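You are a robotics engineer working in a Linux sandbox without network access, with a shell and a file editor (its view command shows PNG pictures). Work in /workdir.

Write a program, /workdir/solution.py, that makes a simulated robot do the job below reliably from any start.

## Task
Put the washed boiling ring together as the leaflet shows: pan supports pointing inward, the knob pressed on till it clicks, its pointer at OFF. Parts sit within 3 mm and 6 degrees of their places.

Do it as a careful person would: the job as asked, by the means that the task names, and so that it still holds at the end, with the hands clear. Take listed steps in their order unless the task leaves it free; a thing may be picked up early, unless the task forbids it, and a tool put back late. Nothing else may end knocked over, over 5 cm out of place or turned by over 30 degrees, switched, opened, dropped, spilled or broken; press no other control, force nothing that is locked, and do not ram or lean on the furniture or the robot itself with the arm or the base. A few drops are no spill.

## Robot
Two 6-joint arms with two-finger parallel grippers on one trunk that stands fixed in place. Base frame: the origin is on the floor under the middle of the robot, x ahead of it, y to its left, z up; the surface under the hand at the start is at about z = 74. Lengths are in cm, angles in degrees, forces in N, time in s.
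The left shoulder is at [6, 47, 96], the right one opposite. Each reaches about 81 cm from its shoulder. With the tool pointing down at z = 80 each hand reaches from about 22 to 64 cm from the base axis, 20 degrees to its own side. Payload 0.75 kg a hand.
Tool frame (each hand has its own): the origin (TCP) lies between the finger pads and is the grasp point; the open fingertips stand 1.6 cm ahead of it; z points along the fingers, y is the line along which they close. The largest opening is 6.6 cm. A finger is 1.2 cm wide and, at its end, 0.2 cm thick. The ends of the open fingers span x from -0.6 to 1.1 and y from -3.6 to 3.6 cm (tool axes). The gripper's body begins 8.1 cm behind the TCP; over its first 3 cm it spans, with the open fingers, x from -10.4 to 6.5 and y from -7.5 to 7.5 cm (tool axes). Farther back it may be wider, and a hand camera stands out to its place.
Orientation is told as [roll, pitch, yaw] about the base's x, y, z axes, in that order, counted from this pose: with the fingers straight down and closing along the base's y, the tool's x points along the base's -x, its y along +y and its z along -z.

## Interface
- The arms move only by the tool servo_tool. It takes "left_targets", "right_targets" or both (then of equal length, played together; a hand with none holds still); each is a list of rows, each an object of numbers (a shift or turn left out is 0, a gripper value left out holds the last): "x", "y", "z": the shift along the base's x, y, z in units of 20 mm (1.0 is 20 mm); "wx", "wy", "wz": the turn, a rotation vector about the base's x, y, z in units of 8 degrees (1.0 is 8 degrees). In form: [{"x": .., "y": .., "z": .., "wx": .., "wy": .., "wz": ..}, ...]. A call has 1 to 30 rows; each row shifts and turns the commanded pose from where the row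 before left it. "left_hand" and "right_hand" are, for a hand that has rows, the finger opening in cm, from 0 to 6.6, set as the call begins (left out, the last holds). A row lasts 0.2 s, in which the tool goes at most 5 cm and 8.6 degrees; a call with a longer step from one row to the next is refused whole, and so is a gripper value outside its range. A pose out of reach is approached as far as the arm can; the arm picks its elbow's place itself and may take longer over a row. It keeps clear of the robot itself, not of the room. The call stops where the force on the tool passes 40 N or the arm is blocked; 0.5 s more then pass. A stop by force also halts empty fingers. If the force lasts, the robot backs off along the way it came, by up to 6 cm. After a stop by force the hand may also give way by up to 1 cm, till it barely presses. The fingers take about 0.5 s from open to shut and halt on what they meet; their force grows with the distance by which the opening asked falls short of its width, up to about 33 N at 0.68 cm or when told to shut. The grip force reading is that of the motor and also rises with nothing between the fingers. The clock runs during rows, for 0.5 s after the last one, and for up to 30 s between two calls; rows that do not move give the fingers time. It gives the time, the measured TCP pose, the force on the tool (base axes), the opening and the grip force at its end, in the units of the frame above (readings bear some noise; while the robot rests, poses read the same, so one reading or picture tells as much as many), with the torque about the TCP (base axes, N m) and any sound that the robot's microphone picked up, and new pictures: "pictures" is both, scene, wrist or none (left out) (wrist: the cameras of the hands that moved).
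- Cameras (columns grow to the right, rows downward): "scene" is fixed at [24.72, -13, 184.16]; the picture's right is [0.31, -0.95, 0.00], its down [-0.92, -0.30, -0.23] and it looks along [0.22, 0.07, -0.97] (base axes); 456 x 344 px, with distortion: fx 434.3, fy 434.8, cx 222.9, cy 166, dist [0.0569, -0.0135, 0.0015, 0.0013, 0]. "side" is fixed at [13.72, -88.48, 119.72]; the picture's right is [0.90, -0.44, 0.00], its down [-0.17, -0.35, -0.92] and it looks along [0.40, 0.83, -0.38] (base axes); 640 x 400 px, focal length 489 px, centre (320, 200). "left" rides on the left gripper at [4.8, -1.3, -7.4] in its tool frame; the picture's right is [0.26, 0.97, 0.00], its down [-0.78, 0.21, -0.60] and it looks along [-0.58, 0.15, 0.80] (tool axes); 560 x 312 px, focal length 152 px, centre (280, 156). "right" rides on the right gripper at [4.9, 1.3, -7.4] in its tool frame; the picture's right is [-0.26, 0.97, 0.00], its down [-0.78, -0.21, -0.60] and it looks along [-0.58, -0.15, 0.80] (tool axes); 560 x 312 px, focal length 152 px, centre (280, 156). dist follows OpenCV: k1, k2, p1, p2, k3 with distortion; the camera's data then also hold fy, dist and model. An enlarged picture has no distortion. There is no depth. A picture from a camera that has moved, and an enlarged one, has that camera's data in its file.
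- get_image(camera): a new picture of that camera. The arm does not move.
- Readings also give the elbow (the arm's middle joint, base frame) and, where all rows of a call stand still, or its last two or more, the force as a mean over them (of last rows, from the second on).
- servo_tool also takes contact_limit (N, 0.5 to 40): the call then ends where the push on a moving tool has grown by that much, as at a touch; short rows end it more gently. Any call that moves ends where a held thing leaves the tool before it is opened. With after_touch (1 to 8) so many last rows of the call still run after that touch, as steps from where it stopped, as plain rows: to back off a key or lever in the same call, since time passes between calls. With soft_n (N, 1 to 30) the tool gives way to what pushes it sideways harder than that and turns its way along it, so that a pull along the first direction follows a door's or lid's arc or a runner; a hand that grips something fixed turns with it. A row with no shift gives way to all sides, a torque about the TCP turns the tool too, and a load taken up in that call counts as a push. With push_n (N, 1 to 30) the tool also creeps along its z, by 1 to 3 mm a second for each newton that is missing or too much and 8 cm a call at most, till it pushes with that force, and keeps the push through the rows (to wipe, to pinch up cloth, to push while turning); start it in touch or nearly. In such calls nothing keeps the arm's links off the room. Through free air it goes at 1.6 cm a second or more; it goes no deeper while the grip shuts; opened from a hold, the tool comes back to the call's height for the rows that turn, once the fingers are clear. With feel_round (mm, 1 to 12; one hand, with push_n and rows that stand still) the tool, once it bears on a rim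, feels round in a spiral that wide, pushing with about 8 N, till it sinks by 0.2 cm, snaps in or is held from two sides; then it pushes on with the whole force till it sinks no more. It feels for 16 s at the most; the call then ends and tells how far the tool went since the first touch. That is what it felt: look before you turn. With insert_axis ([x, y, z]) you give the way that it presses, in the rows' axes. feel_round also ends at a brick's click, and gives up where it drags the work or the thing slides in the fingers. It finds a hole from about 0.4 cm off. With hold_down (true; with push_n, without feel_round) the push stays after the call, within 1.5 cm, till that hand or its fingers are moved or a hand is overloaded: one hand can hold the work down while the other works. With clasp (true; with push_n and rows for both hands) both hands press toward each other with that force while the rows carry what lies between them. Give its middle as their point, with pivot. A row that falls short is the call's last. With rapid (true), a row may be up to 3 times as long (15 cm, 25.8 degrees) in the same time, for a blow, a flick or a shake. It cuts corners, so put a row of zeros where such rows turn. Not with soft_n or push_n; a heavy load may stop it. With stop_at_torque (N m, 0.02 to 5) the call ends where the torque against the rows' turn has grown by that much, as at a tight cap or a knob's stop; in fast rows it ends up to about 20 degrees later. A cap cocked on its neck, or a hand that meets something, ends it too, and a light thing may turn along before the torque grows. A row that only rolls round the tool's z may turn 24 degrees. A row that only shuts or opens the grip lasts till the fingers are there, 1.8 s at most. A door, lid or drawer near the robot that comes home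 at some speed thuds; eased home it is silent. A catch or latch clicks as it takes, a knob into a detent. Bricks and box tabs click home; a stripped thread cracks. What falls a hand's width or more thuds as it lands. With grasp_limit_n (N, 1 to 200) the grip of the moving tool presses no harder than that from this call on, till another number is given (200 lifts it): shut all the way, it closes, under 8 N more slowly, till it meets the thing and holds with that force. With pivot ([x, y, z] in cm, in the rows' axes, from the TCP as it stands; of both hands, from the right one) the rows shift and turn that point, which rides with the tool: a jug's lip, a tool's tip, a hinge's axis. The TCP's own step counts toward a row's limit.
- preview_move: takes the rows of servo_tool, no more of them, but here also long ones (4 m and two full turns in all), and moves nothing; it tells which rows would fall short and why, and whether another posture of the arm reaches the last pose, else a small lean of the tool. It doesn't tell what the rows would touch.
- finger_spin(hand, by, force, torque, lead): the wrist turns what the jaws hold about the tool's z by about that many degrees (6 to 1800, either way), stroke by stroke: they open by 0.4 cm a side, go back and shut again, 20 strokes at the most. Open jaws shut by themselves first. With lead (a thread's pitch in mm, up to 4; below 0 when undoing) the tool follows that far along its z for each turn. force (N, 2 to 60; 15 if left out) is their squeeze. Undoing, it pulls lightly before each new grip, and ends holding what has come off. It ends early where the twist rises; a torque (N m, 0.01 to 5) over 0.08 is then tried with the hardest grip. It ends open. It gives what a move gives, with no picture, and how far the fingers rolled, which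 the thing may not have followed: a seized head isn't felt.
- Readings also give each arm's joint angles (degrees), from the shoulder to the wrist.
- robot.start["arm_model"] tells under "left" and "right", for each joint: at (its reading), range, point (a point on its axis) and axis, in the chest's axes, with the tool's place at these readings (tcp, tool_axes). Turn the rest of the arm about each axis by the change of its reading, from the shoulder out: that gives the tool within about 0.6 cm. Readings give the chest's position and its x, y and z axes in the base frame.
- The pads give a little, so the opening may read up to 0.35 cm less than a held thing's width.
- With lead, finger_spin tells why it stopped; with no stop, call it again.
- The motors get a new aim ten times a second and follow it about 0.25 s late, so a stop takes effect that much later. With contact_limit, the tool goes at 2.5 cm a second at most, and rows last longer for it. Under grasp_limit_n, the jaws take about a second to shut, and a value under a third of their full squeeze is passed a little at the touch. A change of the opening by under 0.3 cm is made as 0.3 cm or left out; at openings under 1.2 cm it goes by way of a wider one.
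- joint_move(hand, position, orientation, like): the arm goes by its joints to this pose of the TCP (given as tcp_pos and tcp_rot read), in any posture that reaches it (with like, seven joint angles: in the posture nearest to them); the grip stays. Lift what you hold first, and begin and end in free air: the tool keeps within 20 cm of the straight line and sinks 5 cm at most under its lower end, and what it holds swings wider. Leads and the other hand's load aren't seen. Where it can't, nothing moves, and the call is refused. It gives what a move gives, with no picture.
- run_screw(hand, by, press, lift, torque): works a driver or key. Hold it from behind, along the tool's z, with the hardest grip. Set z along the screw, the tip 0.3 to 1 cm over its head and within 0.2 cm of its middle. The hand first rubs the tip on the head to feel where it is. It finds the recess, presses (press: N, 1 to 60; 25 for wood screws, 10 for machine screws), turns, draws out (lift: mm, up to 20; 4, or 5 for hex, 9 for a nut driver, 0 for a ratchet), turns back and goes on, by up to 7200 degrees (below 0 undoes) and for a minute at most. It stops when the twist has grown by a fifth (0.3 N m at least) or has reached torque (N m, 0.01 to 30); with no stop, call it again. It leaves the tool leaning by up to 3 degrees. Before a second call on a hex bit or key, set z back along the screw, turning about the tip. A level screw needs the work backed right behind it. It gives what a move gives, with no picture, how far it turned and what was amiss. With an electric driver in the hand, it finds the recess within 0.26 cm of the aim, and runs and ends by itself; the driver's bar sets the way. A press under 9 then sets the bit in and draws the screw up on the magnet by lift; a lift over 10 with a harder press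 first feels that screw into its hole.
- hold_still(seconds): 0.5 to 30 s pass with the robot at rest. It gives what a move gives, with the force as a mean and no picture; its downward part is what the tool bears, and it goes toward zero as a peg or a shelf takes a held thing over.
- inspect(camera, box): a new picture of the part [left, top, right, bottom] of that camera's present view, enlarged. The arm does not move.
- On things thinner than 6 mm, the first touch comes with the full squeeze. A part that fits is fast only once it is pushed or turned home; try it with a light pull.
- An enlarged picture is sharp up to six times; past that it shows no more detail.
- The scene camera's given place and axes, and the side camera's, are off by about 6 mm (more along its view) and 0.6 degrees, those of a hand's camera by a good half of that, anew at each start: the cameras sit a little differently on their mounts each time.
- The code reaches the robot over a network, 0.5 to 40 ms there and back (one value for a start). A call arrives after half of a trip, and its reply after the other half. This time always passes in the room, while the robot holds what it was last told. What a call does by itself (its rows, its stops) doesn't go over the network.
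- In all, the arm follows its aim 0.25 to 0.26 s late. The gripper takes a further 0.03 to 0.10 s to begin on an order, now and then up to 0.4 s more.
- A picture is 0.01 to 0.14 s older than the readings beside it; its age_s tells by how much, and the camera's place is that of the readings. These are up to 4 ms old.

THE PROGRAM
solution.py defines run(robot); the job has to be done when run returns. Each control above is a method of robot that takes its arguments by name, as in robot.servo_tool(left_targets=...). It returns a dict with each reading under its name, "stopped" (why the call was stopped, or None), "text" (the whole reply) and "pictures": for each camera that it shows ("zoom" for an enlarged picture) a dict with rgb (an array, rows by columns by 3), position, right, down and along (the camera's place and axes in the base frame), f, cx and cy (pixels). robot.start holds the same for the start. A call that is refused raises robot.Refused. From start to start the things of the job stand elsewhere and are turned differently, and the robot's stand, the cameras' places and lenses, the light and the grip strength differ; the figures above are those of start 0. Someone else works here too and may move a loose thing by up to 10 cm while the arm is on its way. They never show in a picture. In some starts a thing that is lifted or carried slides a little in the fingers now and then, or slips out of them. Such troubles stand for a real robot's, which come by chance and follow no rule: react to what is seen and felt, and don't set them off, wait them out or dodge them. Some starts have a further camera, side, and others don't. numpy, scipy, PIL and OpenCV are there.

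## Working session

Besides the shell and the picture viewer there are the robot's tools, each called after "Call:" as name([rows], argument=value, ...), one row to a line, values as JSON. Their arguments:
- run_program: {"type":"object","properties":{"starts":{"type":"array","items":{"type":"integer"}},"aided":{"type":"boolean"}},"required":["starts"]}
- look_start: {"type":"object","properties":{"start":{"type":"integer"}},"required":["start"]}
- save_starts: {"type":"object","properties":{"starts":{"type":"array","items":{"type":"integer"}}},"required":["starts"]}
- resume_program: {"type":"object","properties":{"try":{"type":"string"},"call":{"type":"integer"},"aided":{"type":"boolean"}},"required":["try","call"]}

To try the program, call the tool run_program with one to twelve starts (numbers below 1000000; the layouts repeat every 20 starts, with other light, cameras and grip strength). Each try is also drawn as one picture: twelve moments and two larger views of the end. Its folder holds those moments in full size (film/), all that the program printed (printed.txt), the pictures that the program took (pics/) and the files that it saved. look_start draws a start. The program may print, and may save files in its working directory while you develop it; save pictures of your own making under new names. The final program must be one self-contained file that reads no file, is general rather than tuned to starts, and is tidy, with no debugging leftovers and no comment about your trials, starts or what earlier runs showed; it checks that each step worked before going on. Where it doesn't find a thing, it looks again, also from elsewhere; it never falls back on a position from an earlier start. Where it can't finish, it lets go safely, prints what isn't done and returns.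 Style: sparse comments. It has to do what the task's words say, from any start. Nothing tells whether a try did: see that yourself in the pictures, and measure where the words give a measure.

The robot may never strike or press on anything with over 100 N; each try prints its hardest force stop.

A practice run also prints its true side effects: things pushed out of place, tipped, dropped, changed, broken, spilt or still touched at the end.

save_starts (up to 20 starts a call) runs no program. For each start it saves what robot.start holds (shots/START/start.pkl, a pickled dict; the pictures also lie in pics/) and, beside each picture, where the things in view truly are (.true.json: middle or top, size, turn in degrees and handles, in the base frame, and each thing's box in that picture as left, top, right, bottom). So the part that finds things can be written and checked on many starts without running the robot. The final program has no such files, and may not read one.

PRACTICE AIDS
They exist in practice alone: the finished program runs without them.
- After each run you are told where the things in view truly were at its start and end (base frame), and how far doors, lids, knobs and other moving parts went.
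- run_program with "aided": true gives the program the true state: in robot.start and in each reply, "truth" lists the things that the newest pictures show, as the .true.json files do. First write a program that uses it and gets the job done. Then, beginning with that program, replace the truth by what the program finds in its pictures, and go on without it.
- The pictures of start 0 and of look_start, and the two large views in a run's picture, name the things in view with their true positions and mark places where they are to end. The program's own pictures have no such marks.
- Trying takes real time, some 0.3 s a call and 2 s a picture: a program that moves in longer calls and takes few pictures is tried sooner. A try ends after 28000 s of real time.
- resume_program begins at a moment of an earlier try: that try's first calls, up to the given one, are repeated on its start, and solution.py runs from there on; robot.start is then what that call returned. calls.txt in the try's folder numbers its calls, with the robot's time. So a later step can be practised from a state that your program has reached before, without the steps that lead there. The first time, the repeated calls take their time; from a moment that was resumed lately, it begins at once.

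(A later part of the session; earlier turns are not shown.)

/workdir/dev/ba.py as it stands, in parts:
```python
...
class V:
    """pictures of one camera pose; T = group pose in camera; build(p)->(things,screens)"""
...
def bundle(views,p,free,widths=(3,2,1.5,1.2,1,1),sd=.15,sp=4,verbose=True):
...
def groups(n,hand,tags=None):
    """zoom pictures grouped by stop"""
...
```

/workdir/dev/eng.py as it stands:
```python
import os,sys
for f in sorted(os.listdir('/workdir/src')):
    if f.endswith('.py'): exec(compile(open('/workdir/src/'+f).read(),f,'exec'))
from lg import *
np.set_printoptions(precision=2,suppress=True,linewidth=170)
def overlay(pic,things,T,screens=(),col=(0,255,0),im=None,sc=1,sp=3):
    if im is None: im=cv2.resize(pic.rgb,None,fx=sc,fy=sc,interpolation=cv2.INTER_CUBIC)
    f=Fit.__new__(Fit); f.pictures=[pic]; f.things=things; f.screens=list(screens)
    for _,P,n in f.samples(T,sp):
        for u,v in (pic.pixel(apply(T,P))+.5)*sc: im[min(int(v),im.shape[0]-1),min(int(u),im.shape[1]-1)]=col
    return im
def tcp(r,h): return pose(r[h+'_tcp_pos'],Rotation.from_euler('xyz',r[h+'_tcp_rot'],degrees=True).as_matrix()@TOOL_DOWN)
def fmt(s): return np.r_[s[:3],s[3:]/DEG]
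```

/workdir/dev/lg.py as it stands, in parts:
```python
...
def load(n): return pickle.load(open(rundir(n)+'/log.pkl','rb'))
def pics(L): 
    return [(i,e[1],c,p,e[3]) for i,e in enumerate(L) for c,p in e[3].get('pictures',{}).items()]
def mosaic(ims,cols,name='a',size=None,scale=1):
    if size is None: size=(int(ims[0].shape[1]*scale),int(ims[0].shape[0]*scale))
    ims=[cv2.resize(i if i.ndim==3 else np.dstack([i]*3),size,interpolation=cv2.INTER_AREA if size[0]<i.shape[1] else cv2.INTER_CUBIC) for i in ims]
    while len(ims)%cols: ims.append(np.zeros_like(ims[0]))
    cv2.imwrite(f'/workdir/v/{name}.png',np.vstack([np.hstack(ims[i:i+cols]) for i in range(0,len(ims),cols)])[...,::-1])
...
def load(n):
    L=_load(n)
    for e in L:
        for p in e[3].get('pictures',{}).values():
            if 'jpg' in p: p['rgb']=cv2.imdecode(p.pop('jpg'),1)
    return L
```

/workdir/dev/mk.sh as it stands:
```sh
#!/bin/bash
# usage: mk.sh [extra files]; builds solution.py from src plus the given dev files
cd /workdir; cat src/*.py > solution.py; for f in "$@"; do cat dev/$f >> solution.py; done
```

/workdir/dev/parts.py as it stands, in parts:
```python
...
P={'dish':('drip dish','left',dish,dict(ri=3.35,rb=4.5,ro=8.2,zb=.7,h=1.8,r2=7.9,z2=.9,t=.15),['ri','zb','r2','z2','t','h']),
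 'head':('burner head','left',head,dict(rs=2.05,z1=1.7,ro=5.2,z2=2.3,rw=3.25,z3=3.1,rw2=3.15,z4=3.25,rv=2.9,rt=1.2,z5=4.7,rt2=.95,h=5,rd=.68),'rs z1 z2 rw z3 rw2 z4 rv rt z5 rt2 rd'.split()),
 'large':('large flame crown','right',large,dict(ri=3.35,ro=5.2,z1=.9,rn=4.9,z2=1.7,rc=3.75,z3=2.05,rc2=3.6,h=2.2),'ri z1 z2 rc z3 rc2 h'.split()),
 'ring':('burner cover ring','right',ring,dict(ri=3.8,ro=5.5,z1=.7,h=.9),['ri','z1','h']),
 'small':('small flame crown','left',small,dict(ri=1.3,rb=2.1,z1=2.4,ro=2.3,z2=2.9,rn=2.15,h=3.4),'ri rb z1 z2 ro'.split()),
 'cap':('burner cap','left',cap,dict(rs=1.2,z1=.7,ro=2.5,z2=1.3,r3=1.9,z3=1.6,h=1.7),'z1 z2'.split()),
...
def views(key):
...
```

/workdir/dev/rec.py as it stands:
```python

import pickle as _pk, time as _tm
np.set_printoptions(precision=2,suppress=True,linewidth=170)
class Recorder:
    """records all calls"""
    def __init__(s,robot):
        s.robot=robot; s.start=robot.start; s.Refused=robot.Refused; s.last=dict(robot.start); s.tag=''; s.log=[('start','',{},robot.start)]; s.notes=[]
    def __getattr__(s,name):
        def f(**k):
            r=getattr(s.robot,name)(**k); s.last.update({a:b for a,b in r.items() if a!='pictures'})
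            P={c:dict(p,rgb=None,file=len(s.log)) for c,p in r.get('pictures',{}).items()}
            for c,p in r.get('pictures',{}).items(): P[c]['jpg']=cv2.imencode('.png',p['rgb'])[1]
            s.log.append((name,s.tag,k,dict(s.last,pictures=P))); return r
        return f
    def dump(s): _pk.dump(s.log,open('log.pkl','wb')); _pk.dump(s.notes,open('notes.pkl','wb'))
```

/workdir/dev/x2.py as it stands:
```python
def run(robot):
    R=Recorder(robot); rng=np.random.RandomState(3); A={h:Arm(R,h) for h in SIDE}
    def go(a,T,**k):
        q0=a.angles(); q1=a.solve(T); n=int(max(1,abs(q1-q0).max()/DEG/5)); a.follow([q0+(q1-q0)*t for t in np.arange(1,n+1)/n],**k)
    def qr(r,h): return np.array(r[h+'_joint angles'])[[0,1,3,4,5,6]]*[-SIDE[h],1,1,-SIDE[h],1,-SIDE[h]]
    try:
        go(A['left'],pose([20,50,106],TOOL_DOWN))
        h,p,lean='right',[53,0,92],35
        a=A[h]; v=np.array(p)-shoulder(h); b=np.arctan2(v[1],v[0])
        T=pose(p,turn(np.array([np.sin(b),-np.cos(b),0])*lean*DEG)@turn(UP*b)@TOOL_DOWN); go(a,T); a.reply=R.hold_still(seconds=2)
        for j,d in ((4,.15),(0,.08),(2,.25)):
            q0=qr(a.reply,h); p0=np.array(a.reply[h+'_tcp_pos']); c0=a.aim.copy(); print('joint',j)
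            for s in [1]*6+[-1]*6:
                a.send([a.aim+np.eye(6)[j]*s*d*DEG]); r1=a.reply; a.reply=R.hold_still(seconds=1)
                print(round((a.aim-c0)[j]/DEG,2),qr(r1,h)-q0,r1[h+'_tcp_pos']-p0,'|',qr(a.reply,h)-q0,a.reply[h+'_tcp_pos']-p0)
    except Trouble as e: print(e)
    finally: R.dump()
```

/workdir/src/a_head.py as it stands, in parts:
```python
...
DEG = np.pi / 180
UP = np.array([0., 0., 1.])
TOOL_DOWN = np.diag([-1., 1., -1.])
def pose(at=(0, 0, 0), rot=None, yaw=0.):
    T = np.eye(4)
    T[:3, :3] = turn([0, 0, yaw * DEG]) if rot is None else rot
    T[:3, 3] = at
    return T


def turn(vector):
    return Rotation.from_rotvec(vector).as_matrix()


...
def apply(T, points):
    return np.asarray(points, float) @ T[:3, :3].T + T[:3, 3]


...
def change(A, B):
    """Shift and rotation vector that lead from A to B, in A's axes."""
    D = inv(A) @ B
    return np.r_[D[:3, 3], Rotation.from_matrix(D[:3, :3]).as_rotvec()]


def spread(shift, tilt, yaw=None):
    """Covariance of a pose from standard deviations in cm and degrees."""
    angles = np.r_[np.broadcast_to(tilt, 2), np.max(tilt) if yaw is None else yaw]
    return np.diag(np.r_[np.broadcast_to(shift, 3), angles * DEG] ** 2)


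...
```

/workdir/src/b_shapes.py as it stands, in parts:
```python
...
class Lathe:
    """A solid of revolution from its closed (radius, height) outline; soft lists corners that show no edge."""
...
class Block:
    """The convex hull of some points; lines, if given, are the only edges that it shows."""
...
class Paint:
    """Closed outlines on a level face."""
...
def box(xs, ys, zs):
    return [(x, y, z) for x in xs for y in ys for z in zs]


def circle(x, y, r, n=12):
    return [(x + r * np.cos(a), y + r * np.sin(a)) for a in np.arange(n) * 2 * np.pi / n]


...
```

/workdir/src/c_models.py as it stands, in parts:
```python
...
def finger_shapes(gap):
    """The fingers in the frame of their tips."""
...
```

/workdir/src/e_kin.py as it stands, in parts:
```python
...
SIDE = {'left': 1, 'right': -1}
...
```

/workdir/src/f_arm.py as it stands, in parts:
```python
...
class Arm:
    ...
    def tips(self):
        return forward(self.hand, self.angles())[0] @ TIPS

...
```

```bash
cd /workdir; cat runs/012_start5/printed.txt | head -20
```

```text
joint 4
0.15 [ 0.   0.  -0.1  0.   0.   0. ] [0. 0. 0.] | [0. 0. 0. 0. 0. 0.] [ 0.    0.   -0.03]
0.3 [ 0.   0.   0.   0.  -0.2  0. ] [ 0.02  0.03 -0.01] | [ 0.   0.   0.   0.  -0.2  0. ] [ 0.01  0.03 -0.05]
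0.45 [0.  0.  0.  0.  0.3 0. ] [-0.09 -0.08 -0.15] | [ 0.   0.1 -0.1  0.   0.5  0. ] [-0.09 -0.09 -0.18]
0.6 [ 0.   0.1 -0.2  0.1  0.5  0. ] [-0.09 -0.08 -0.18] | [ 0.   0.1 -0.2  0.1  0.5  0. ] [-0.08 -0.07 -0.18]
0.75 [ 0.   0.1 -0.2  0.1  0.5  0. ] [-0.08 -0.07 -0.19] | [ 0.   0.2 -0.2  0.1  0.5  0. ] [-0.08 -0.08 -0.23]
0.9 [ 0.   0.2 -0.2  0.1  0.4  0. ] [-0.07 -0.07 -0.25] | [ 0.   0.2 -0.1  0.1  0.4  0. ] [-0.09 -0.07 -0.28]
0.75 [ 0.   0.2 -0.1  0.1  0.4  0. ] [-0.09 -0.07 -0.3 ] | [ 0.   0.2 -0.1  0.1  0.4  0. ] [-0.1  -0.08 -0.33]
0.6 [0.  0.2 0.  0.1 0.4 0. ] [-0.09 -0.09 -0.35] | [0.  0.2 0.  0.1 0.3 0. ] [-0.1  -0.1  -0.37]
0.45 [0.  0.2 0.  0.1 0.4 0. ] [-0.1  -0.1  -0.38] | [ 0.   0.2 -0.1  0.1  0.4  0. ] [-0.09 -0.09 -0.37]
0.3 [ 0.   0.2 -0.1  0.1 -0.1  0. ] [-0.01 -0.01 -0.3 ] | [ 0.   0.2  0.   0.1 -0.1  0. ] [-0.02 -0.02 -0.34]
0.15 [ 0.   0.2  0.   0.1 -0.1  0. ] [-0.02 -0.02 -0.35] | [ 0.   0.3  0.   0.1 -0.1  0. ] [ 0.   -0.01 -0.34]
0.0 [ 0.   0.3 -0.1  0.1  0.   0. ] [-0.01 -0.01 -0.33] | [ 0.   0.3 -0.1  0.1  0.   0. ] [ 0.    0.   -0.31]
joint 0
0.08 [ 0.   0.  -0.1  0.   0.   0. ] [0.01 0.   0.  ] | [ 0.   0.  -0.1  0.   0.1  0. ] [0.01 0.01 0.01]
0.16 [ 0.   0.  -0.1  0.   0.1  0. ] [0.01 0.01 0.01] | [ 0.1  0.  -0.2  0.   0.1  0. ] [0.01 0.02 0.01]
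0.24 [ 0.2  0.  -0.2 -0.1  0.1  0.2] [-0.1   0.11  0.  ] | [ 0.2  0.  -0.2 -0.1  0.1  0.2] [-0.1   0.12  0.  ]
0.32 [ 0.3  0.  -0.2 -0.2 -0.1  0.2] [-0.17  0.25  0.02] | [ 0.3  0.1 -0.1 -0.1 -0.3  0.1] [-0.17  0.29 -0.02]
0.4 [ 0.4  0.   0.2 -0.1 -0.5  0.1] [-0.22  0.28 -0.15] | [ 0.4  0.   0.2 -0.1 -0.5  0.1] [-0.24  0.29 -0.16]
0.48 [ 0.4  0.   0.2 -0.1 -0.5  0.1] [-0.27  0.32 -0.17] | [ 0.5  0.1  0.2 -0.1 -0.5  0.1] [-0.3   0.37 -0.17]
```

```bash
cd /workdir; sed -i 's|a.send(\[a.aim+np.eye(6)\[j\]\*s\*d\*DEG\]); r1=a.reply|g=a.aim+np.eye(6)[j]*s*d*DEG; a.send([g+np.eye(6)[5]*1.5*DEG,g,g]); r1=a.reply|' dev/x2.py; dev/mk.sh rec.py x2.py
```

```text
(no output)
```

Call:
run_program(starts=[5], aided=true)

```text
start 5: the program ran to its end; ended at 105 s after 75 calls; force stops 0; side effects: none; picture: runs/013_start5/film.png
truly, at the start (base frame, cm): boiling ring body middle [49.9, 1.1, 78.5], turned -91.0 degrees; pan support middle [29.2, -31.8, 78.1], turned -77.0 degrees; pan support middle [43.7, -30.0, 78.1], turned -91.0 degrees; pan support middle [49.1, -31.7, 78.1], turned -90.0 degrees; pan support middle [66.5, -25.2, 78.1], turned -117.0 degrees; drip dish middle [36.9, 29.8, 74.9], turned 3.0 degrees; burner head middle [54.7, 22.1, 76.5], turned -92.0 degrees; large flame crown middle [34.1, -19.8, 75.1], turned -86.0 degrees; burner cover ring middle [55.4, -20.0, 74.4], turned -93.0 degrees; small flame crown middle [64.8, 20.7, 75.7], turned 100.0 degrees; burner cap middle [57.3, 39.4, 74.8], turned 85.0 degrees; gas knob middle [44.2, -19.7, 75.1], turned -81.0 degrees
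truly, at the end (base frame, cm): boiling ring body middle [49.9, 1.1, 78.5], turned -91.0 degrees; pan support middle [29.2, -31.8, 78.1], turned -77.0 degrees; pan support middle [43.7, -30.0, 78.1], turned -91.0 degrees; pan support middle [49.1, -31.7, 78.1], turned -90.0 degrees; pan support middle [66.5, -25.2, 78.1], turned -117.0 degrees; drip dish middle [36.9, 29.8, 74.9], turned 3.0 degrees; burner head middle [54.7, 22.1, 76.5], turned -92.0 degrees; large flame crown middle [34.1, -19.8, 75.1], turned -86.0 degrees; burner cover ring middle [55.4, -20.0, 74.4], turned -93.0 degrees; small flame crown middle [64.8, 20.7, 75.7], turned 100.0 degrees; burner cap middle [57.3, 39.4, 74.8], turned 85.0 degrees; gas knob middle [44.2, -19.7, 75.1], turned -81.0 degrees; boiling ring leaflet middle [84.2, 6.1, 87.3], turned -85.0 degrees
 0.  0.  0.1 0.1] [-0.05 -0.01 -0.05]
0.16 [ 0.   0.   0.  -0.1  0.2  0.3] [-0.02 -0.03 -0.06] | [ 0.   0.   0.  -0.1  0.2  0.3] [-0.02 -0.02 -0.05]
0.24 [0.1 0.  0.  0.  0.  0.2] [-0.03  0.06 -0.01] | [0.1 0.  0.  0.  0.  0.2] [-0.05  0.06 -0.04]
0.32 [ 0.2  0.   0.1  0.   0.  -0.2] [-0.17  0.13 -0.08] | [ 0.2  0.   0.1  0.   0.  -0.2] [-0.18  0.13 -0.08]
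0.4 [0.3 0.  0.1 0.  0.1 0. ] [-0.31  0.25 -0.1 ] | [0.3 0.  0.1 0.  0.1 0. ] [-0.32  0.25 -0.1 ]
0.48 [ 0.5  0.   0.1 -0.1  0.3  0.3] [-0.44  0.32 -0.12] | [0.5 0.  0.1 0.  0.2 0. ] [-0.45  0.37 -0.11]
0.4 [0.5 0.  0.  0.1 0.4 0. ] [-0.48  0.36 -0.09] | [0.5 0.  0.  0.1 0.4 0. ] [-0.47  0.36 -0.08]
0.32 [0.5 0.  0.  0.  0.3 0.1] [-0.44  0.36 -0.07] | [0.5 0.  0.  0.  0.3 0.1] [-0.44  0.35 -0.07]
0.24 [0.5 0.  0.  0.2 0.3 0.1] [-0.42  0.35 -0.07] | [0.4 0.  0.  0.2 0.2 0.1] [-0.42  0.34 -0.07]
0.16 [ 0.4  0.   0.  -0.1  0.4  0.4] [-0.32  0.19 -0.11] | [ 0.4  0.  -0.1 -0.1  0.4  0.4] [-0.31  0.2  -0.09]
0.08 [ 0.2  0.  -0.1  0.2  0.4  0.2] [-0.26  0.16 -0.09] | [ 0.2  0.  -0.1  0.2  0.3  0.2] [-0.25  0.16 -0.09]
0.0 [ 0.2  0.1 -0.1 -0.1  0.2  0.1] [-0.14  0.11 -0.04] | [ 0.2  0.1 -0.2 -0.1  0.3  0.1] [-0.13  0.11 -0.03]
joint 2
0.25 [0.  0.  0.5 0.2 0.  0. ] [-0.17 -0.07 -0.28] | [0.  0.  0.4 0.2 0.  0. ] [-0.15 -0.07 -0.27]
0.5 [ 0.   0.   0.5  0.1 -0.1 -0.1] [-0.12 -0.08 -0.27] | [ 0.   0.   0.5  0.1 -0.1 -0.1] [-0.12 -0.09 -0.29]
0.75 [0.  0.  0.5 0.1 0.2 0.2] [-0.13 -0.17 -0.36] | [0.  0.  0.5 0.1 0.2 0.2] [-0.13 -0.17 -0.36]
1.0 [ 0.   0.   0.7  0.3  0.  -0.3] [-0.18 -0.15 -0.51] | [-0.1  0.   0.7  0.3  0.1 -0.4] [-0.21 -0.19 -0.56]
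1.25 [-0.1  0.   0.8  0.3  0.2  0.1] [-0.24 -0.25 -0.63] | [-0.1  0.   0.8  0.3  0.2  0.1] [-0.25 -0.26 -0.66]
1.5 [-0.1  0.   1.2  0.3  0.1  0.1] [-0.33 -0.38 -0.94] | [-0.1  0.   1.3  0.3  0.1  0.1] [-0.34 -0.39 -0.97]
1.25 [-0.1  0.   1.1  0.3  0.2  0. ] [-0.3  -0.37 -0.89] | [-0.1  0.   1.1  0.3  0.2  0. ] [-0.3  -0.37 -0.89]
1.0 [-0.1  0.   1.1  0.3 -0.1 -0.2] [-0.24 -0.31 -0.83] | [-0.1  0.   1.1  0.3 -0.1 -0.2] [-0.24 -0.31 -0.82]
0.75 [-0.1  0.   0.8  0.   0.   0.2] [-0.12 -0.3  -0.63] | [-0.1  0.1  0.8  0.   0.   0.2] [-0.11 -0.29 -0.62]
0.5 [-0.1  0.1  0.6  0.5  0.1 -0.4] [-0.18 -0.15 -0.51] | [-0.1  0.1  0.5  0.5  0.1 -0.4] [-0.17 -0.14 -0.49]
0.25 [-0.1  0.1  0.5  0.3 -0.3 -0.3] [-0.04 -0.12 -0.38] | [-0.1  0.1  0.5  0.3 -0.3 -0.3] [-0.03 -0.12 -0.37]
0.0 [-0.1  0.1  0.   0.  -0.2  0.1] [ 0.12 -0.07 -0.09] | [-0.1  0.1  0.   0.  -0.1  0.1] [ 0.12 -0.07 -0.08]
```

```bash
cd /workdir; cat runs/013_start5/printed.txt | head -16
```

```text
joint 4
0.15 [ 0.   0.  -0.1  0.1  0.1  0. ] [-0.03  0.   -0.02] | [ 0.   0.  -0.1  0.1  0.1  0. ] [-0.03  0.   -0.03]
0.3 [ 0.   0.  -0.1  0.2  0.3  0.1] [-0.07 -0.03 -0.13] | [ 0.   0.1 -0.1  0.2  0.3  0.1] [-0.06 -0.03 -0.14]
0.45 [ 0.   0.1 -0.2  0.2  0.4  0.2] [-0.09 -0.04 -0.18] | [ 0.   0.1 -0.2  0.2  0.4  0.2] [-0.09 -0.03 -0.18]
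0.6 [ 0.   0.1 -0.1  0.   0.5  0.2] [-0.1  -0.13 -0.27] | [ 0.   0.2 -0.1  0.   0.5  0.2] [-0.1  -0.12 -0.27]
0.75 [ 0.   0.2  0.1  0.3  0.3 -0.2] [-0.14 -0.08 -0.37] | [ 0.   0.2  0.1  0.3  0.3 -0.2] [-0.14 -0.09 -0.39]
0.9 [0.  0.2 0.1 0.2 0.4 0.2] [-0.15 -0.13 -0.42] | [0.  0.2 0.  0.2 0.5 0.2] [-0.15 -0.13 -0.45]
0.75 [0.  0.2 0.  0.2 0.5 0.1] [-0.15 -0.14 -0.45] | [0.  0.2 0.  0.2 0.5 0.1] [-0.14 -0.14 -0.46]
0.6 [0.  0.2 0.  0.2 0.5 0.2] [-0.15 -0.15 -0.47] | [0.  0.2 0.  0.2 0.5 0.2] [-0.14 -0.15 -0.46]
0.45 [ 0.   0.3  0.1  0.2  0.2 -0.1] [-0.1  -0.09 -0.47] | [ 0.   0.3  0.   0.2  0.2 -0.1] [-0.1  -0.09 -0.47]
0.3 [ 0.   0.3  0.  -0.1  0.1  0.3] [-0.03 -0.1  -0.45] | [ 0.   0.3  0.  -0.1  0.1  0.3] [-0.03 -0.09 -0.44]
0.15 [0.  0.3 0.  0.1 0.  0.4] [-0.05 -0.05 -0.44] | [0.  0.3 0.  0.1 0.  0.4] [-0.05 -0.05 -0.45]
0.0 [ 0.   0.3  0.   0.  -0.4  0.2] [ 0.07  0.03 -0.37] | [ 0.   0.3  0.2  0.  -0.6  0.2] [ 0.06  0.   -0.45]
joint 0
0.08 [0.  0.  0.  0.1 0.1 0.1] [-0.05 -0.01 -0.05] | [0.  0.  0.  0.  0.1 0.1] [-0.05 -0.01 -0.05]
0.16 [ 0.   0.   0.  -0.1  0.2  0.3] [-0.02 -0.03 -0.06] | [ 0.   0.   0.  -0.1  0.2  0.3] [-0.02 -0.02 -0.05]
```

```bash
cd /workdir/dev; cat > body2.py <<'E'
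from ba import *
D=pickle.load(open('kin2.pkl','rb'))
k=1/1.0125
p={a:b*k for a,b in dict(xf=-19,xb=13.05,ys=13.05,zr=-.15,ro=3.24,z1=1.68,r2=2.94,h=2,r3=2.3,ri=2.15,z2=1.83,sx=-15.95,sr=.295,sz=1.32,sr2=.2,sh=1.47,R=11.88,d=2.62,w=1.09,zl=.55,tl=.2,zt=.88,to=.41,z0=-.04,
  m1=3.965,m2=3.275,m3=-2.605,m4=-3.125,m5=-3.425,m6=-4.65,m7=-5.17,ml=.37,dy=2.32,dr=.235,oy=4.565,o1=.385,o2=.28,jr=.36,zm=0).items()}
def body(p):
    rim=[(p['xf'],-p['ys'],p['zr']),(p['xb'],-p['ys'],p['zr']),(p['xb'],p['ys'],p['zr']),(p['xf'],p['ys'],p['zr'])]; S=p['sx']
    strokes=[[(S+a*p['ml'],p[f'm{i}']+b) for a,b in((-1,-.055),(-1,.055),(1,.055),(1,-.055))] for i in range(1,8)]
    sh=[Block(box((p['xf'],p['xb']),(-p['ys'],p['ys']),(-6,p['zr'])),list(zip(rim,rim[1:]+rim[:1]))),
        Lathe([(p['ro'],0),(p['ro'],p['z1']),(p['r2'],p['h']),(p['r3'],p['h']),(p['ri'],p['z2']),(p['ri'],0)],soft=(0,5)),
        Lathe([(0,0),(p['sr'],0),(p['sr'],p['sz']),(p['sr2'],p['sh']),(0,p['sh'])],(S,0,0)),
        Paint(strokes+[circle(S,p['dy'],p['dr']),circle(S,p['oy'],p['o1']),circle(S,p['oy'],p['o2']),circle(0,0,p['jr'])],p['zm'])]
    for a in (45,-45,135,-135):
        so=pose(yaw=a)@pose([p['R'],0,0],yaw=180)
        for yaw,d,w in ((0,p['d'],p['w']),(180,p['d'],p['w']),(90,p['w'],p['d']),(270,p['w'],p['d'])):
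            L=apply(so@pose(yaw=yaw),[[(d+t,-w-t,z),(d+t,w+t,z)] for t,z in((0,p['z0']),(0,p['zl']),(p['tl'],p['zt']),(p['to'],p['zt']),(p['to'],p['z0']))])
            sh.append(Block(L.reshape(-1,3),L))
    return [(sh,np.eye(4))]
if __name__=='__main__':
    vs=[]
    for n in ('009_start0','009_start5','009_start13','009_start3'):
        for h in SIDE:
            B,E,rows=D[n,h]; G=groups(n,h)
            for g,r in list(zip(G,rows))[::6]:
                T=r[7].copy(); T[:3,3]*=k; scr=[(finger_shapes(6.6),E)]
                vs.append(V(g[0][1:3],T,lambda p,scr=scr:(body(p),scr),spread(.5,1)))
        del G
    p=bundle(vs,p,[a for a in p if a not in('R','zm','m1','m2','m3','m4','m5','m6','m7','ml','dr','o1','o2','jr')],widths=(1.5,1.2,1,1,.8,.8),sd=.05,sp=5)
    pickle.dump(p,open('body2.pkl','wb'))
    mosaic([overlay(v.pics[i],body(p),v.T,v.build(p)[1],sp=5) for v,i in((vs[1],0),(vs[1],1),(vs[12],0),(vs[12],1))],2,'a',scale=1.4)
E
time python body2.py
```

```text
match [0.87 0.87 0.86 0.89 0.85 0.83 0.82 0.79 0.9  0.9  0.88 0.89 0.83 0.76 0.84 0.85 0.86 0.79 0.82 0.77 0.88 0.87 0.85 0.9  0.88 0.87 0.83 0.86 0.88 0.86 0.84 0.86]
xf=-18.819(5) xb=12.914(8) ys=12.919(3) zr=-0.176(6) ro=3.191(2) z1=1.609(7) r2=2.909(2) h=1.969(5) r3=2.204(3) ri=2.132(4) z2=1.772(9) sx=-15.755(3) sr=0.285(3) sz=1.162(19) sr2=0.198(5) sh=1.469(9) d=2.574(2) w=1.071(1) zl=0.525(6) tl=0.193(2) zt=0.844(5) to=0.413(2) z0=-0.056(6) dy=2.289(6) oy=4.515(4)
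real	0m26.812s
user	0m26.203s
sys	0m0.707s
```

View /workdir/v/a.png

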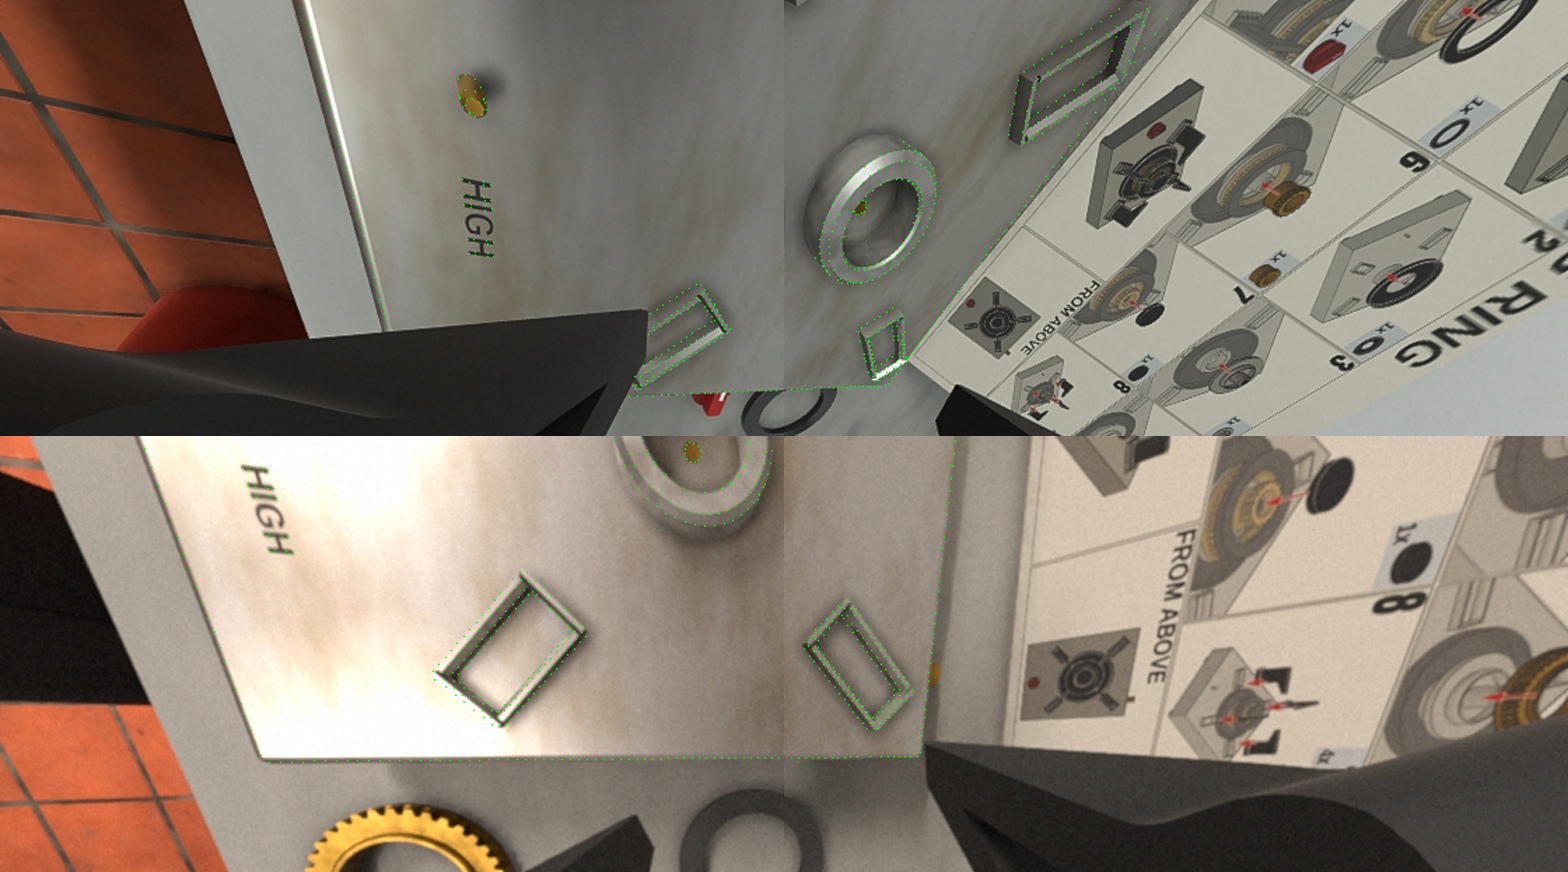

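```bash
cd /workdir; cat > src/c_models.py <<'E'


# ---------------------------------------------------------------- the things
# The body's frame has its origin on the deck under the burner, x away from the knob, z up.
# A part's frame has its origin under its middle; x is where a nose or a pointer points.

TABLE = -7.
STEM = np.array([-15.8, 0, 0])
SOCKETS = [pose(yaw=a) @ pose([11.77, 0, 0], yaw=180) for a in (45, -45, 135, -135)]
TIPS = pose([.36, 0, 1.5])


def finger_shapes(gap):
    """The fingers in the frame of their tips."""
    shapes = []
    for side in (1, -1):
        def at(x, y, z):
            return x, side * (y + gap / 2), z
        a, b, c, d, e = at(.5, 0, 0), at(.5, .17, 0), at(-.5, 0, 0), at(1.43, 2.23, -4.6), at(-2.13, .46, -4.6)
        shapes.append(Block([a, b, c, d, e, at(1.43, .46, -4.6), at(-.5, .17, 0), at(-2.13, 2.23, -4.6)],
                            [(a, b), (a, c), (b, d), (c, e)]))
        root = (1.4, -4.2), (2.3, -5.2), (2.4, -6.2), (1.7, -8), (-3.5, -8), (-3.3, -6), (-2, -4.2)
        shapes.append(Block([at(x, y, z) for x, z in root for y in (.45, 2.65)], []))
    return shapes


def hand_balls(gap):
    """Balls (x, y, z, radius) that cover the hand, in the frame of its tips."""
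    finger = [(.4, .08, -.1, .1), (-.4, .08, -.1, .1), (.35, .4, -1.1, .35), (-.55, .4, -1.1, .35),
              (.45, .75, -2.5, .6), (-.85, .75, -2.5, .6), (.5, 1.3, -4.3, 1), (-1.1, 1.3, -4.3, 1),
              (1, 1.5, -6.1, 1.5), (-2, 1.5, -6.7, 1.6)]
    rail = [(x, y, -10.8, 1.8) for x in (.9, -1.9) for y in (-6.2, -3.1, 0, 3.1, 6.2)]
    cameras = [(4.8, 1.1, -9.6, 1.5), (4.8, -1.1, -9.6, 1.5), (-10.3, 0, -12.4, 3), (-7, 0, -14, 2.6)]
    return np.array([(x, s * (y + gap / 2), z, r) for x, y, z, r in finger for s in (1, -1)]
                    + rail + cameras + [(0, 0, -15.5, 4.3), (0, 0, -21.5, 4.8)])


def body_shapes():
    rim = [(-18.88, -12.96, -.18), (12.96, -12.96, -.18), (12.96, 12.96, -.18), (-18.88, 12.96, -.18)]
    strokes = [[(STEM[0] + a, y + b) for a, b in ((-.37, -.055), (-.37, .055), (.37, .055), (.37, -.055))]
               for y in (3.93, 3.245, -2.58, -3.095, -3.395, -4.605, -5.12)]
    shapes = [Block(box((-18.88, 12.96), (-12.96, 12.96), (-6, -.18)), list(zip(rim, rim[1:] + rim[:1]))),
              Lathe([(3.2, 0), (3.2, 1.63), (2.92, 1.98), (2.22, 1.98), (2.14, 1.8), (2.14, 0)], soft=(0, 5)),
              Lathe([(0, 0), (.29, 0), (.29, 1.25), (.2, 1.47), (0, 1.47)], STEM),
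              Paint(strokes + [circle(STEM[0], 2.3, .235), circle(STEM[0], 4.53, .38),
                               circle(STEM[0], 4.53, .28), circle(0, 0, .355)], 0)]
    for socket in SOCKETS:
        for yaw, d, w in ((0, 2.58, 1.08), (180, 2.58, 1.08), (90, 1.08, 2.58), (270, 1.08, 2.58)):
            lines = apply(socket @ pose(yaw=yaw), [[(d + t, -w - t, z), (d + t, w + t, z)] for t, z in
                                                   ((0, -.04), (0, .53), (.2, .85), (.41, .85), (.41, -.04))])
            shapes.append(Block(lines.reshape(-1, 3), lines))
    return shapes


def support_shapes():
    outline = [(-2.2, 1.1), (-2.2, 7.9), (-1.8, 8.3), (6, 8.3), (6, 7.5), (2.2, 5.9), (2.2, 1.1)]
    lines = [[(x, y, z), (x2, y, z2)] for (x, z), (x2, z2) in zip(outline, outline[1:] + outline[:1])
             for y in (-.4, .4)] + [[(x, -.4, z), (x, .4, z)] for x, z in outline]
    upright, nose = outline[:3] + [(2.2, 8.3), outline[6]], [(2.1, 8.3), *outline[3:6], (2.1, 5.9)]
    return [Block(box((-2.5, 2.5), (-1, 1), (0, 1.1))),
            Block([(x, y, z) for x, z in upright for y in (-.4, .4)], lines),
            Block([(x, y, z) for x, z in nose for y in (-.4, .4)], [])]


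def lump(z0, z1, radius=0., half=(0, 0), at=np.eye(4)):
    """Room that a thing takes up: an upright prism with a rounded rectangle as its plan."""
    return at @ pose([0, 0, (z0 + z1) / 2]), np.array([*half, (z1 - z0) / 2]), radius


class Grip:
    """Fingers closing across a point of a part, leaning about their closing line."""

    def __init__(self, at, yaw, lean, depth, width, spare, cost=0.):
        self.tips = pose(at, turn(UP * yaw * DEG) @ turn([0, lean * DEG, 0]) @ TOOL_DOWN) @ pose([0, 0, depth])
        self.lean, self.width, self.gap = lean, width, min(width + spare, 6.6)
        self.cost = cost + (abs(lean) / 40) ** 3


def grips(at, depth, width, spare, yaws=(0, 180), leans=range(-56, 36, 7), cost=0.):
    return [Grip(at, yaw, lean, depth, width, spare, cost) for yaw in yaws for lean in leans]


def wall_grips(inner, outer, low, spare):
    """Across the wall of a ring, the fingers' lowest corner at the height low."""
    return [Grip((0, (inner + outer) / 2, low + .3 * np.cos(lean * DEG) + .5 * abs(np.sin(lean * DEG))), yaw, lean,
                 .3, outer - inner, spare, (lean / 40) ** 2) for yaw in (0, 180) for lean in range(-49, 36, 7)]


class Kind:
    """seat: height of its place; entry: height at which it meets its guide; loose: height where it is let go."""

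    def __init__(self, name, shapes, lumps, grips, core, colour, seat, entry, loose=None, is_round=True):
        self.name, self.shapes, self.lumps, self.grips, self.colour = name, shapes, lumps, grips, colour
        self.seat, self.entry, self.loose, self.is_round = seat, entry, seat if loose is None else loose, is_round
        self.core = np.array([(x, y, core[1]) for x, y in circle(0, 0, core[0])] if is_round else core)
        self.balls = np.array([(*apply(T, (x + u, y + v, z)), 0) for T, half, radius in lumps
                               for x, y, z in box(*np.outer(half, (-1, 1))) for u, v in circle(0, 0, radius, 8)])
        self.balls = np.unique(self.balls.round(3), axis=0)
        self.middle = (self.balls.min(0) + self.balls.max(0))[:3] / 2


BODY = Kind('body', body_shapes(),
            [lump(TABLE, 0, half=(16, 13), at=pose([-3, 0, 0])), lump(0, 2, 3.2), lump(0, 1.5, .3, at=pose(STEM))]
            + [lump(0, .85, half=(3, 1.5), at=socket) for socket in SOCKETS], [], [], None, 0, 0, is_round=False)
DISH = Kind('drip dish',
            [Lathe([(3.3, 0), (4.5, 0), (8.2, .7), (8.2, 1.8), (7.9, 1.8), (7.9, .9), (4.5, .25), (3.3, .25)],
                   soft=(0, 1, 6))],
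            [lump(0, 1.8, 8.2)], wall_grips(7.9, 8.2, 1, 1.8), (6, .5), 'dark', 0, 2)
HEAD = Kind('burner head',
            [Lathe([(0, 0), (2.05, 0), (2.05, 1.8), (5.2, 1.8), (5.2, 2.4), (3.3, 2.4), (3.3, 3.2), (3.13, 3.4),
                    (2.9, 3.4), (2.9, 2.4), (1.3, 2.4), (1.3, 4.8), (1.13, 5), (.79, 5), (0, 5)], soft=(2, 9))],
            [lump(0, 3.4, 5.2), lump(3.4, 5, 1.3)], grips((0, 0, 4), .7, 2.6, 1.8, (0,)), (4, 2), 'grey', .2, 2)
LARGE = Kind('large flame crown',
             [Lathe([(3.4, 0), (5.2, 0), (5.2, .7), (5.12, 1.6), (3.75, 1.6), (3.75, 2.05), (3.61, 2.2), (3.4, 2.2)])],
             [lump(0, 2.2, 5.2)], wall_grips(3.4, 5.2, .6, 1.5), (4.3, 1.2), 'brass', 2.6, 3.6, 3.1)
RING = Kind('cover ring', [Lathe([(3.82, 0), (5.5, 0), (5.5, .77), (3.82, .85)])],
            [lump(0, .9, 5.5)], wall_grips(3.82, 5.5, .1, 1.6), (4.65, .5), 'dark', 4.2, 4.8, 4.65)
SMALL = Kind('small flame crown',
             [Lathe([(1.37, 0), (2.1, 0), (2.1, 2.4), (2.3, 2.5), (2.3, 2.9), (2.3, 3.4), (1.37, 3.4)], soft=(2, 4))],
             [lump(0, 3.4, 2.3)], grips((0, 0, 3), .45, 4.6, 1.6, (0,)), (1.75, 2.8), 'brass', 2.6, 5.2)
CAP = Kind('burner cap',
           [Lathe([(0, 0), (1.25, 0), (1.25, .7), (2.5, .7), (2.5, 1.3), (1.9, 1.58), (0, 1.7)], soft=(2, 5))],
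           [lump(0, 1.7, 2.5)], grips((0, 0, 1), .45, 5, 1.6, (0,)), (1.5, 1.1), 'dark', 5.3, 6)
SUPPORT = Kind('pan support', support_shapes(),
               [lump(0, 1.1, half=(2.5, 1)), lump(1.1, 8.3, half=(2.2, .4)),
                lump(6.4, 8.3, half=(1.9, .4), at=pose([4.1, 0, 0]))],
               grips((.5, 0, 6.8), 1, .8, 2.2) + grips((0, 0, 3.4), .6, 4.4, 2, (90, 270), range(-63, -34, 7), .3),
               box((-1.3, 1.3), (0,), (.6, 3, 5.5, 7.5)) + [(3, 0, 7.4), (5, 0, 7.8)], 'dark', 0, .85, is_round=False)
KNOB = Kind('knob',
            [Lathe([(0, 0), (1.9, 0), (1.9, .7), (0, .7)]), Block(box((-1.81, 1.81), (-.63, .63), (.7, 2.1))),
             Paint([[(.3, -.17), (.3, .17), (1.64, .17), (1.64, -.17)]], 2.19)],
            [lump(0, 2.2, 1.9)], grips((0, 0, 1.5), .45, 1.3, 2.2),
            [(0, 1.3, .5), (0, -1.3, .5), (-1.2, 0, 1.5), (-.5, 0, 1.5)], 'red', .1, 1.5, is_round=False)
STACK = [DISH, HEAD, LARGE, RING, SMALL, CAP]
E
cd dev; cat > parts2.py <<'E'
from ba import *
import parts,sys
K=dict(dish=DISH,head=HEAD,large=LARGE,ring=RING,small=SMALL,cap=CAP,knob=KNOB,support=SUPPORT)
parts.BODY=(BODY.shapes,np.eye(4))
for key in sys.argv[1:]:
    k=K[key]; o=k.shapes[0].outline; p={}
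    for i,(r,z) in enumerate(o): p[f'r{i}']=r; p[f'z{i}']=z
    fn=lambda p,k=k,o=o:[Lathe([(p[f'r{i}'],p[f'z{i}']) for i in range(len(o))],soft=k.shapes[0].soft)]
    name,h=parts.P[key][:2]; parts.P[key]=(name,h,fn,p,[])
    vs=[v for v in parts.views(key) if v.m>.4 and v.n>60]
    free=[a+str(i) for i in range(len(o)) for a in 'rz' if i not in k.shapes[0].soft and o[i,0]>0]
    p=bundle(vs,p,[],widths=(3,2,1.5),verbose=False); p=bundle(vs,p,free,widths=(1.5,1.2,1,1,1),sd=.02,verbose=False)
    print(key,[(round(float(p[f'r{i}']),2),round(float(p[f'z{i}']),2)) for i in range(len(o))])
    print('   dz vs read',np.round([change(v.T0,v.T)[2] for v in vs],1))
    vs.sort(key=lambda v:-v.pics[0].f); pickle.dump([overlay(v.pics[0],v.build(p)[0],v.T,v.build(p)[1],sp=5) for v in (vs[0],vs[-2])],open(f'/tmp/o_{key}.pkl','wb'))
E
(python parts2.py dish head large & python parts2.py ring small cap; wait); python - <<'E'
from lg import *
mosaic(sum([pickle.load(open(f'/tmp/o_{k}.pkl','rb')) for k in 'dish head large ring small cap'.split()],[]),4,'a',size=(480,280))
E
```

```text
ring [(3.85, 0.0), (5.5, -0.01), (5.5, 0.79), (3.82, 0.84)]
   dz vs read [ 0.1 -0.   0.3 -0.2  0.2  0.   0.2 -0.2 -0.2  0.5]
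small [(1.37, 0.04), (2.11, -0.05), (2.1, 2.4), (2.31, 2.59), (2.3, 2.9), (2.3, 3.35), (1.37, 3.37)]
   dz vs read [ 0.2  0.2 -0.1 -0.7 -0.2 -0.4  0.1  0.1 -0.1]
cap [(0.0, 0.0), (1.24, 0.03), (1.25, 0.7), (2.49, 0.6), (2.5, 1.37), (1.9, 1.58), (0.0, 1.7)]
   dz vs read [ 0.2 -0.2 -0.  -0.3 -0.6  0.2  0.2 -0.1]
dish [(3.3, 0.0), (4.5, 0.0), (8.2, 0.63), (8.2, 1.84), (7.9, 1.91), (7.9, 0.78), (4.5, 0.25), (3.24, 0.28)]
   dz vs read [ 0.1 -0.  -0.2 -0.7 -0.4 -0.2 -0.4 -0.6 -0.1  0.1 -0.6  0.3]
head [(0.0, 0.0), (2.05, 0.0), (2.05, 1.8), (5.18, 1.72), (5.2, 2.41), (3.31, 2.4), (3.32, 3.15), (3.1, 3.41), (2.88, 3.42), (2.9, 2.4), (1.29, 2.41), (1.3, 4.82), (1.12, 5.04), (0.79, 5.03), (0.0, 5.0)]
   dz vs read [ 0.3  0.1 -0.  -0.5  0.2 -0.1  0.  -0.5  0.1  0.2 -0.1  0.4]
large [(3.42, 0.07), (5.2, -0.01), (5.21, 0.65), (5.1, 1.58), (3.75, 1.59), (3.76, 2.05), (3.61, 2.21), (3.39, 2.2)]
   dz vs read [-0.2  0.   0.1 -0.3 -0.  -0.   0.  -0.3  0.1  0.  -0.1  0.5]
```

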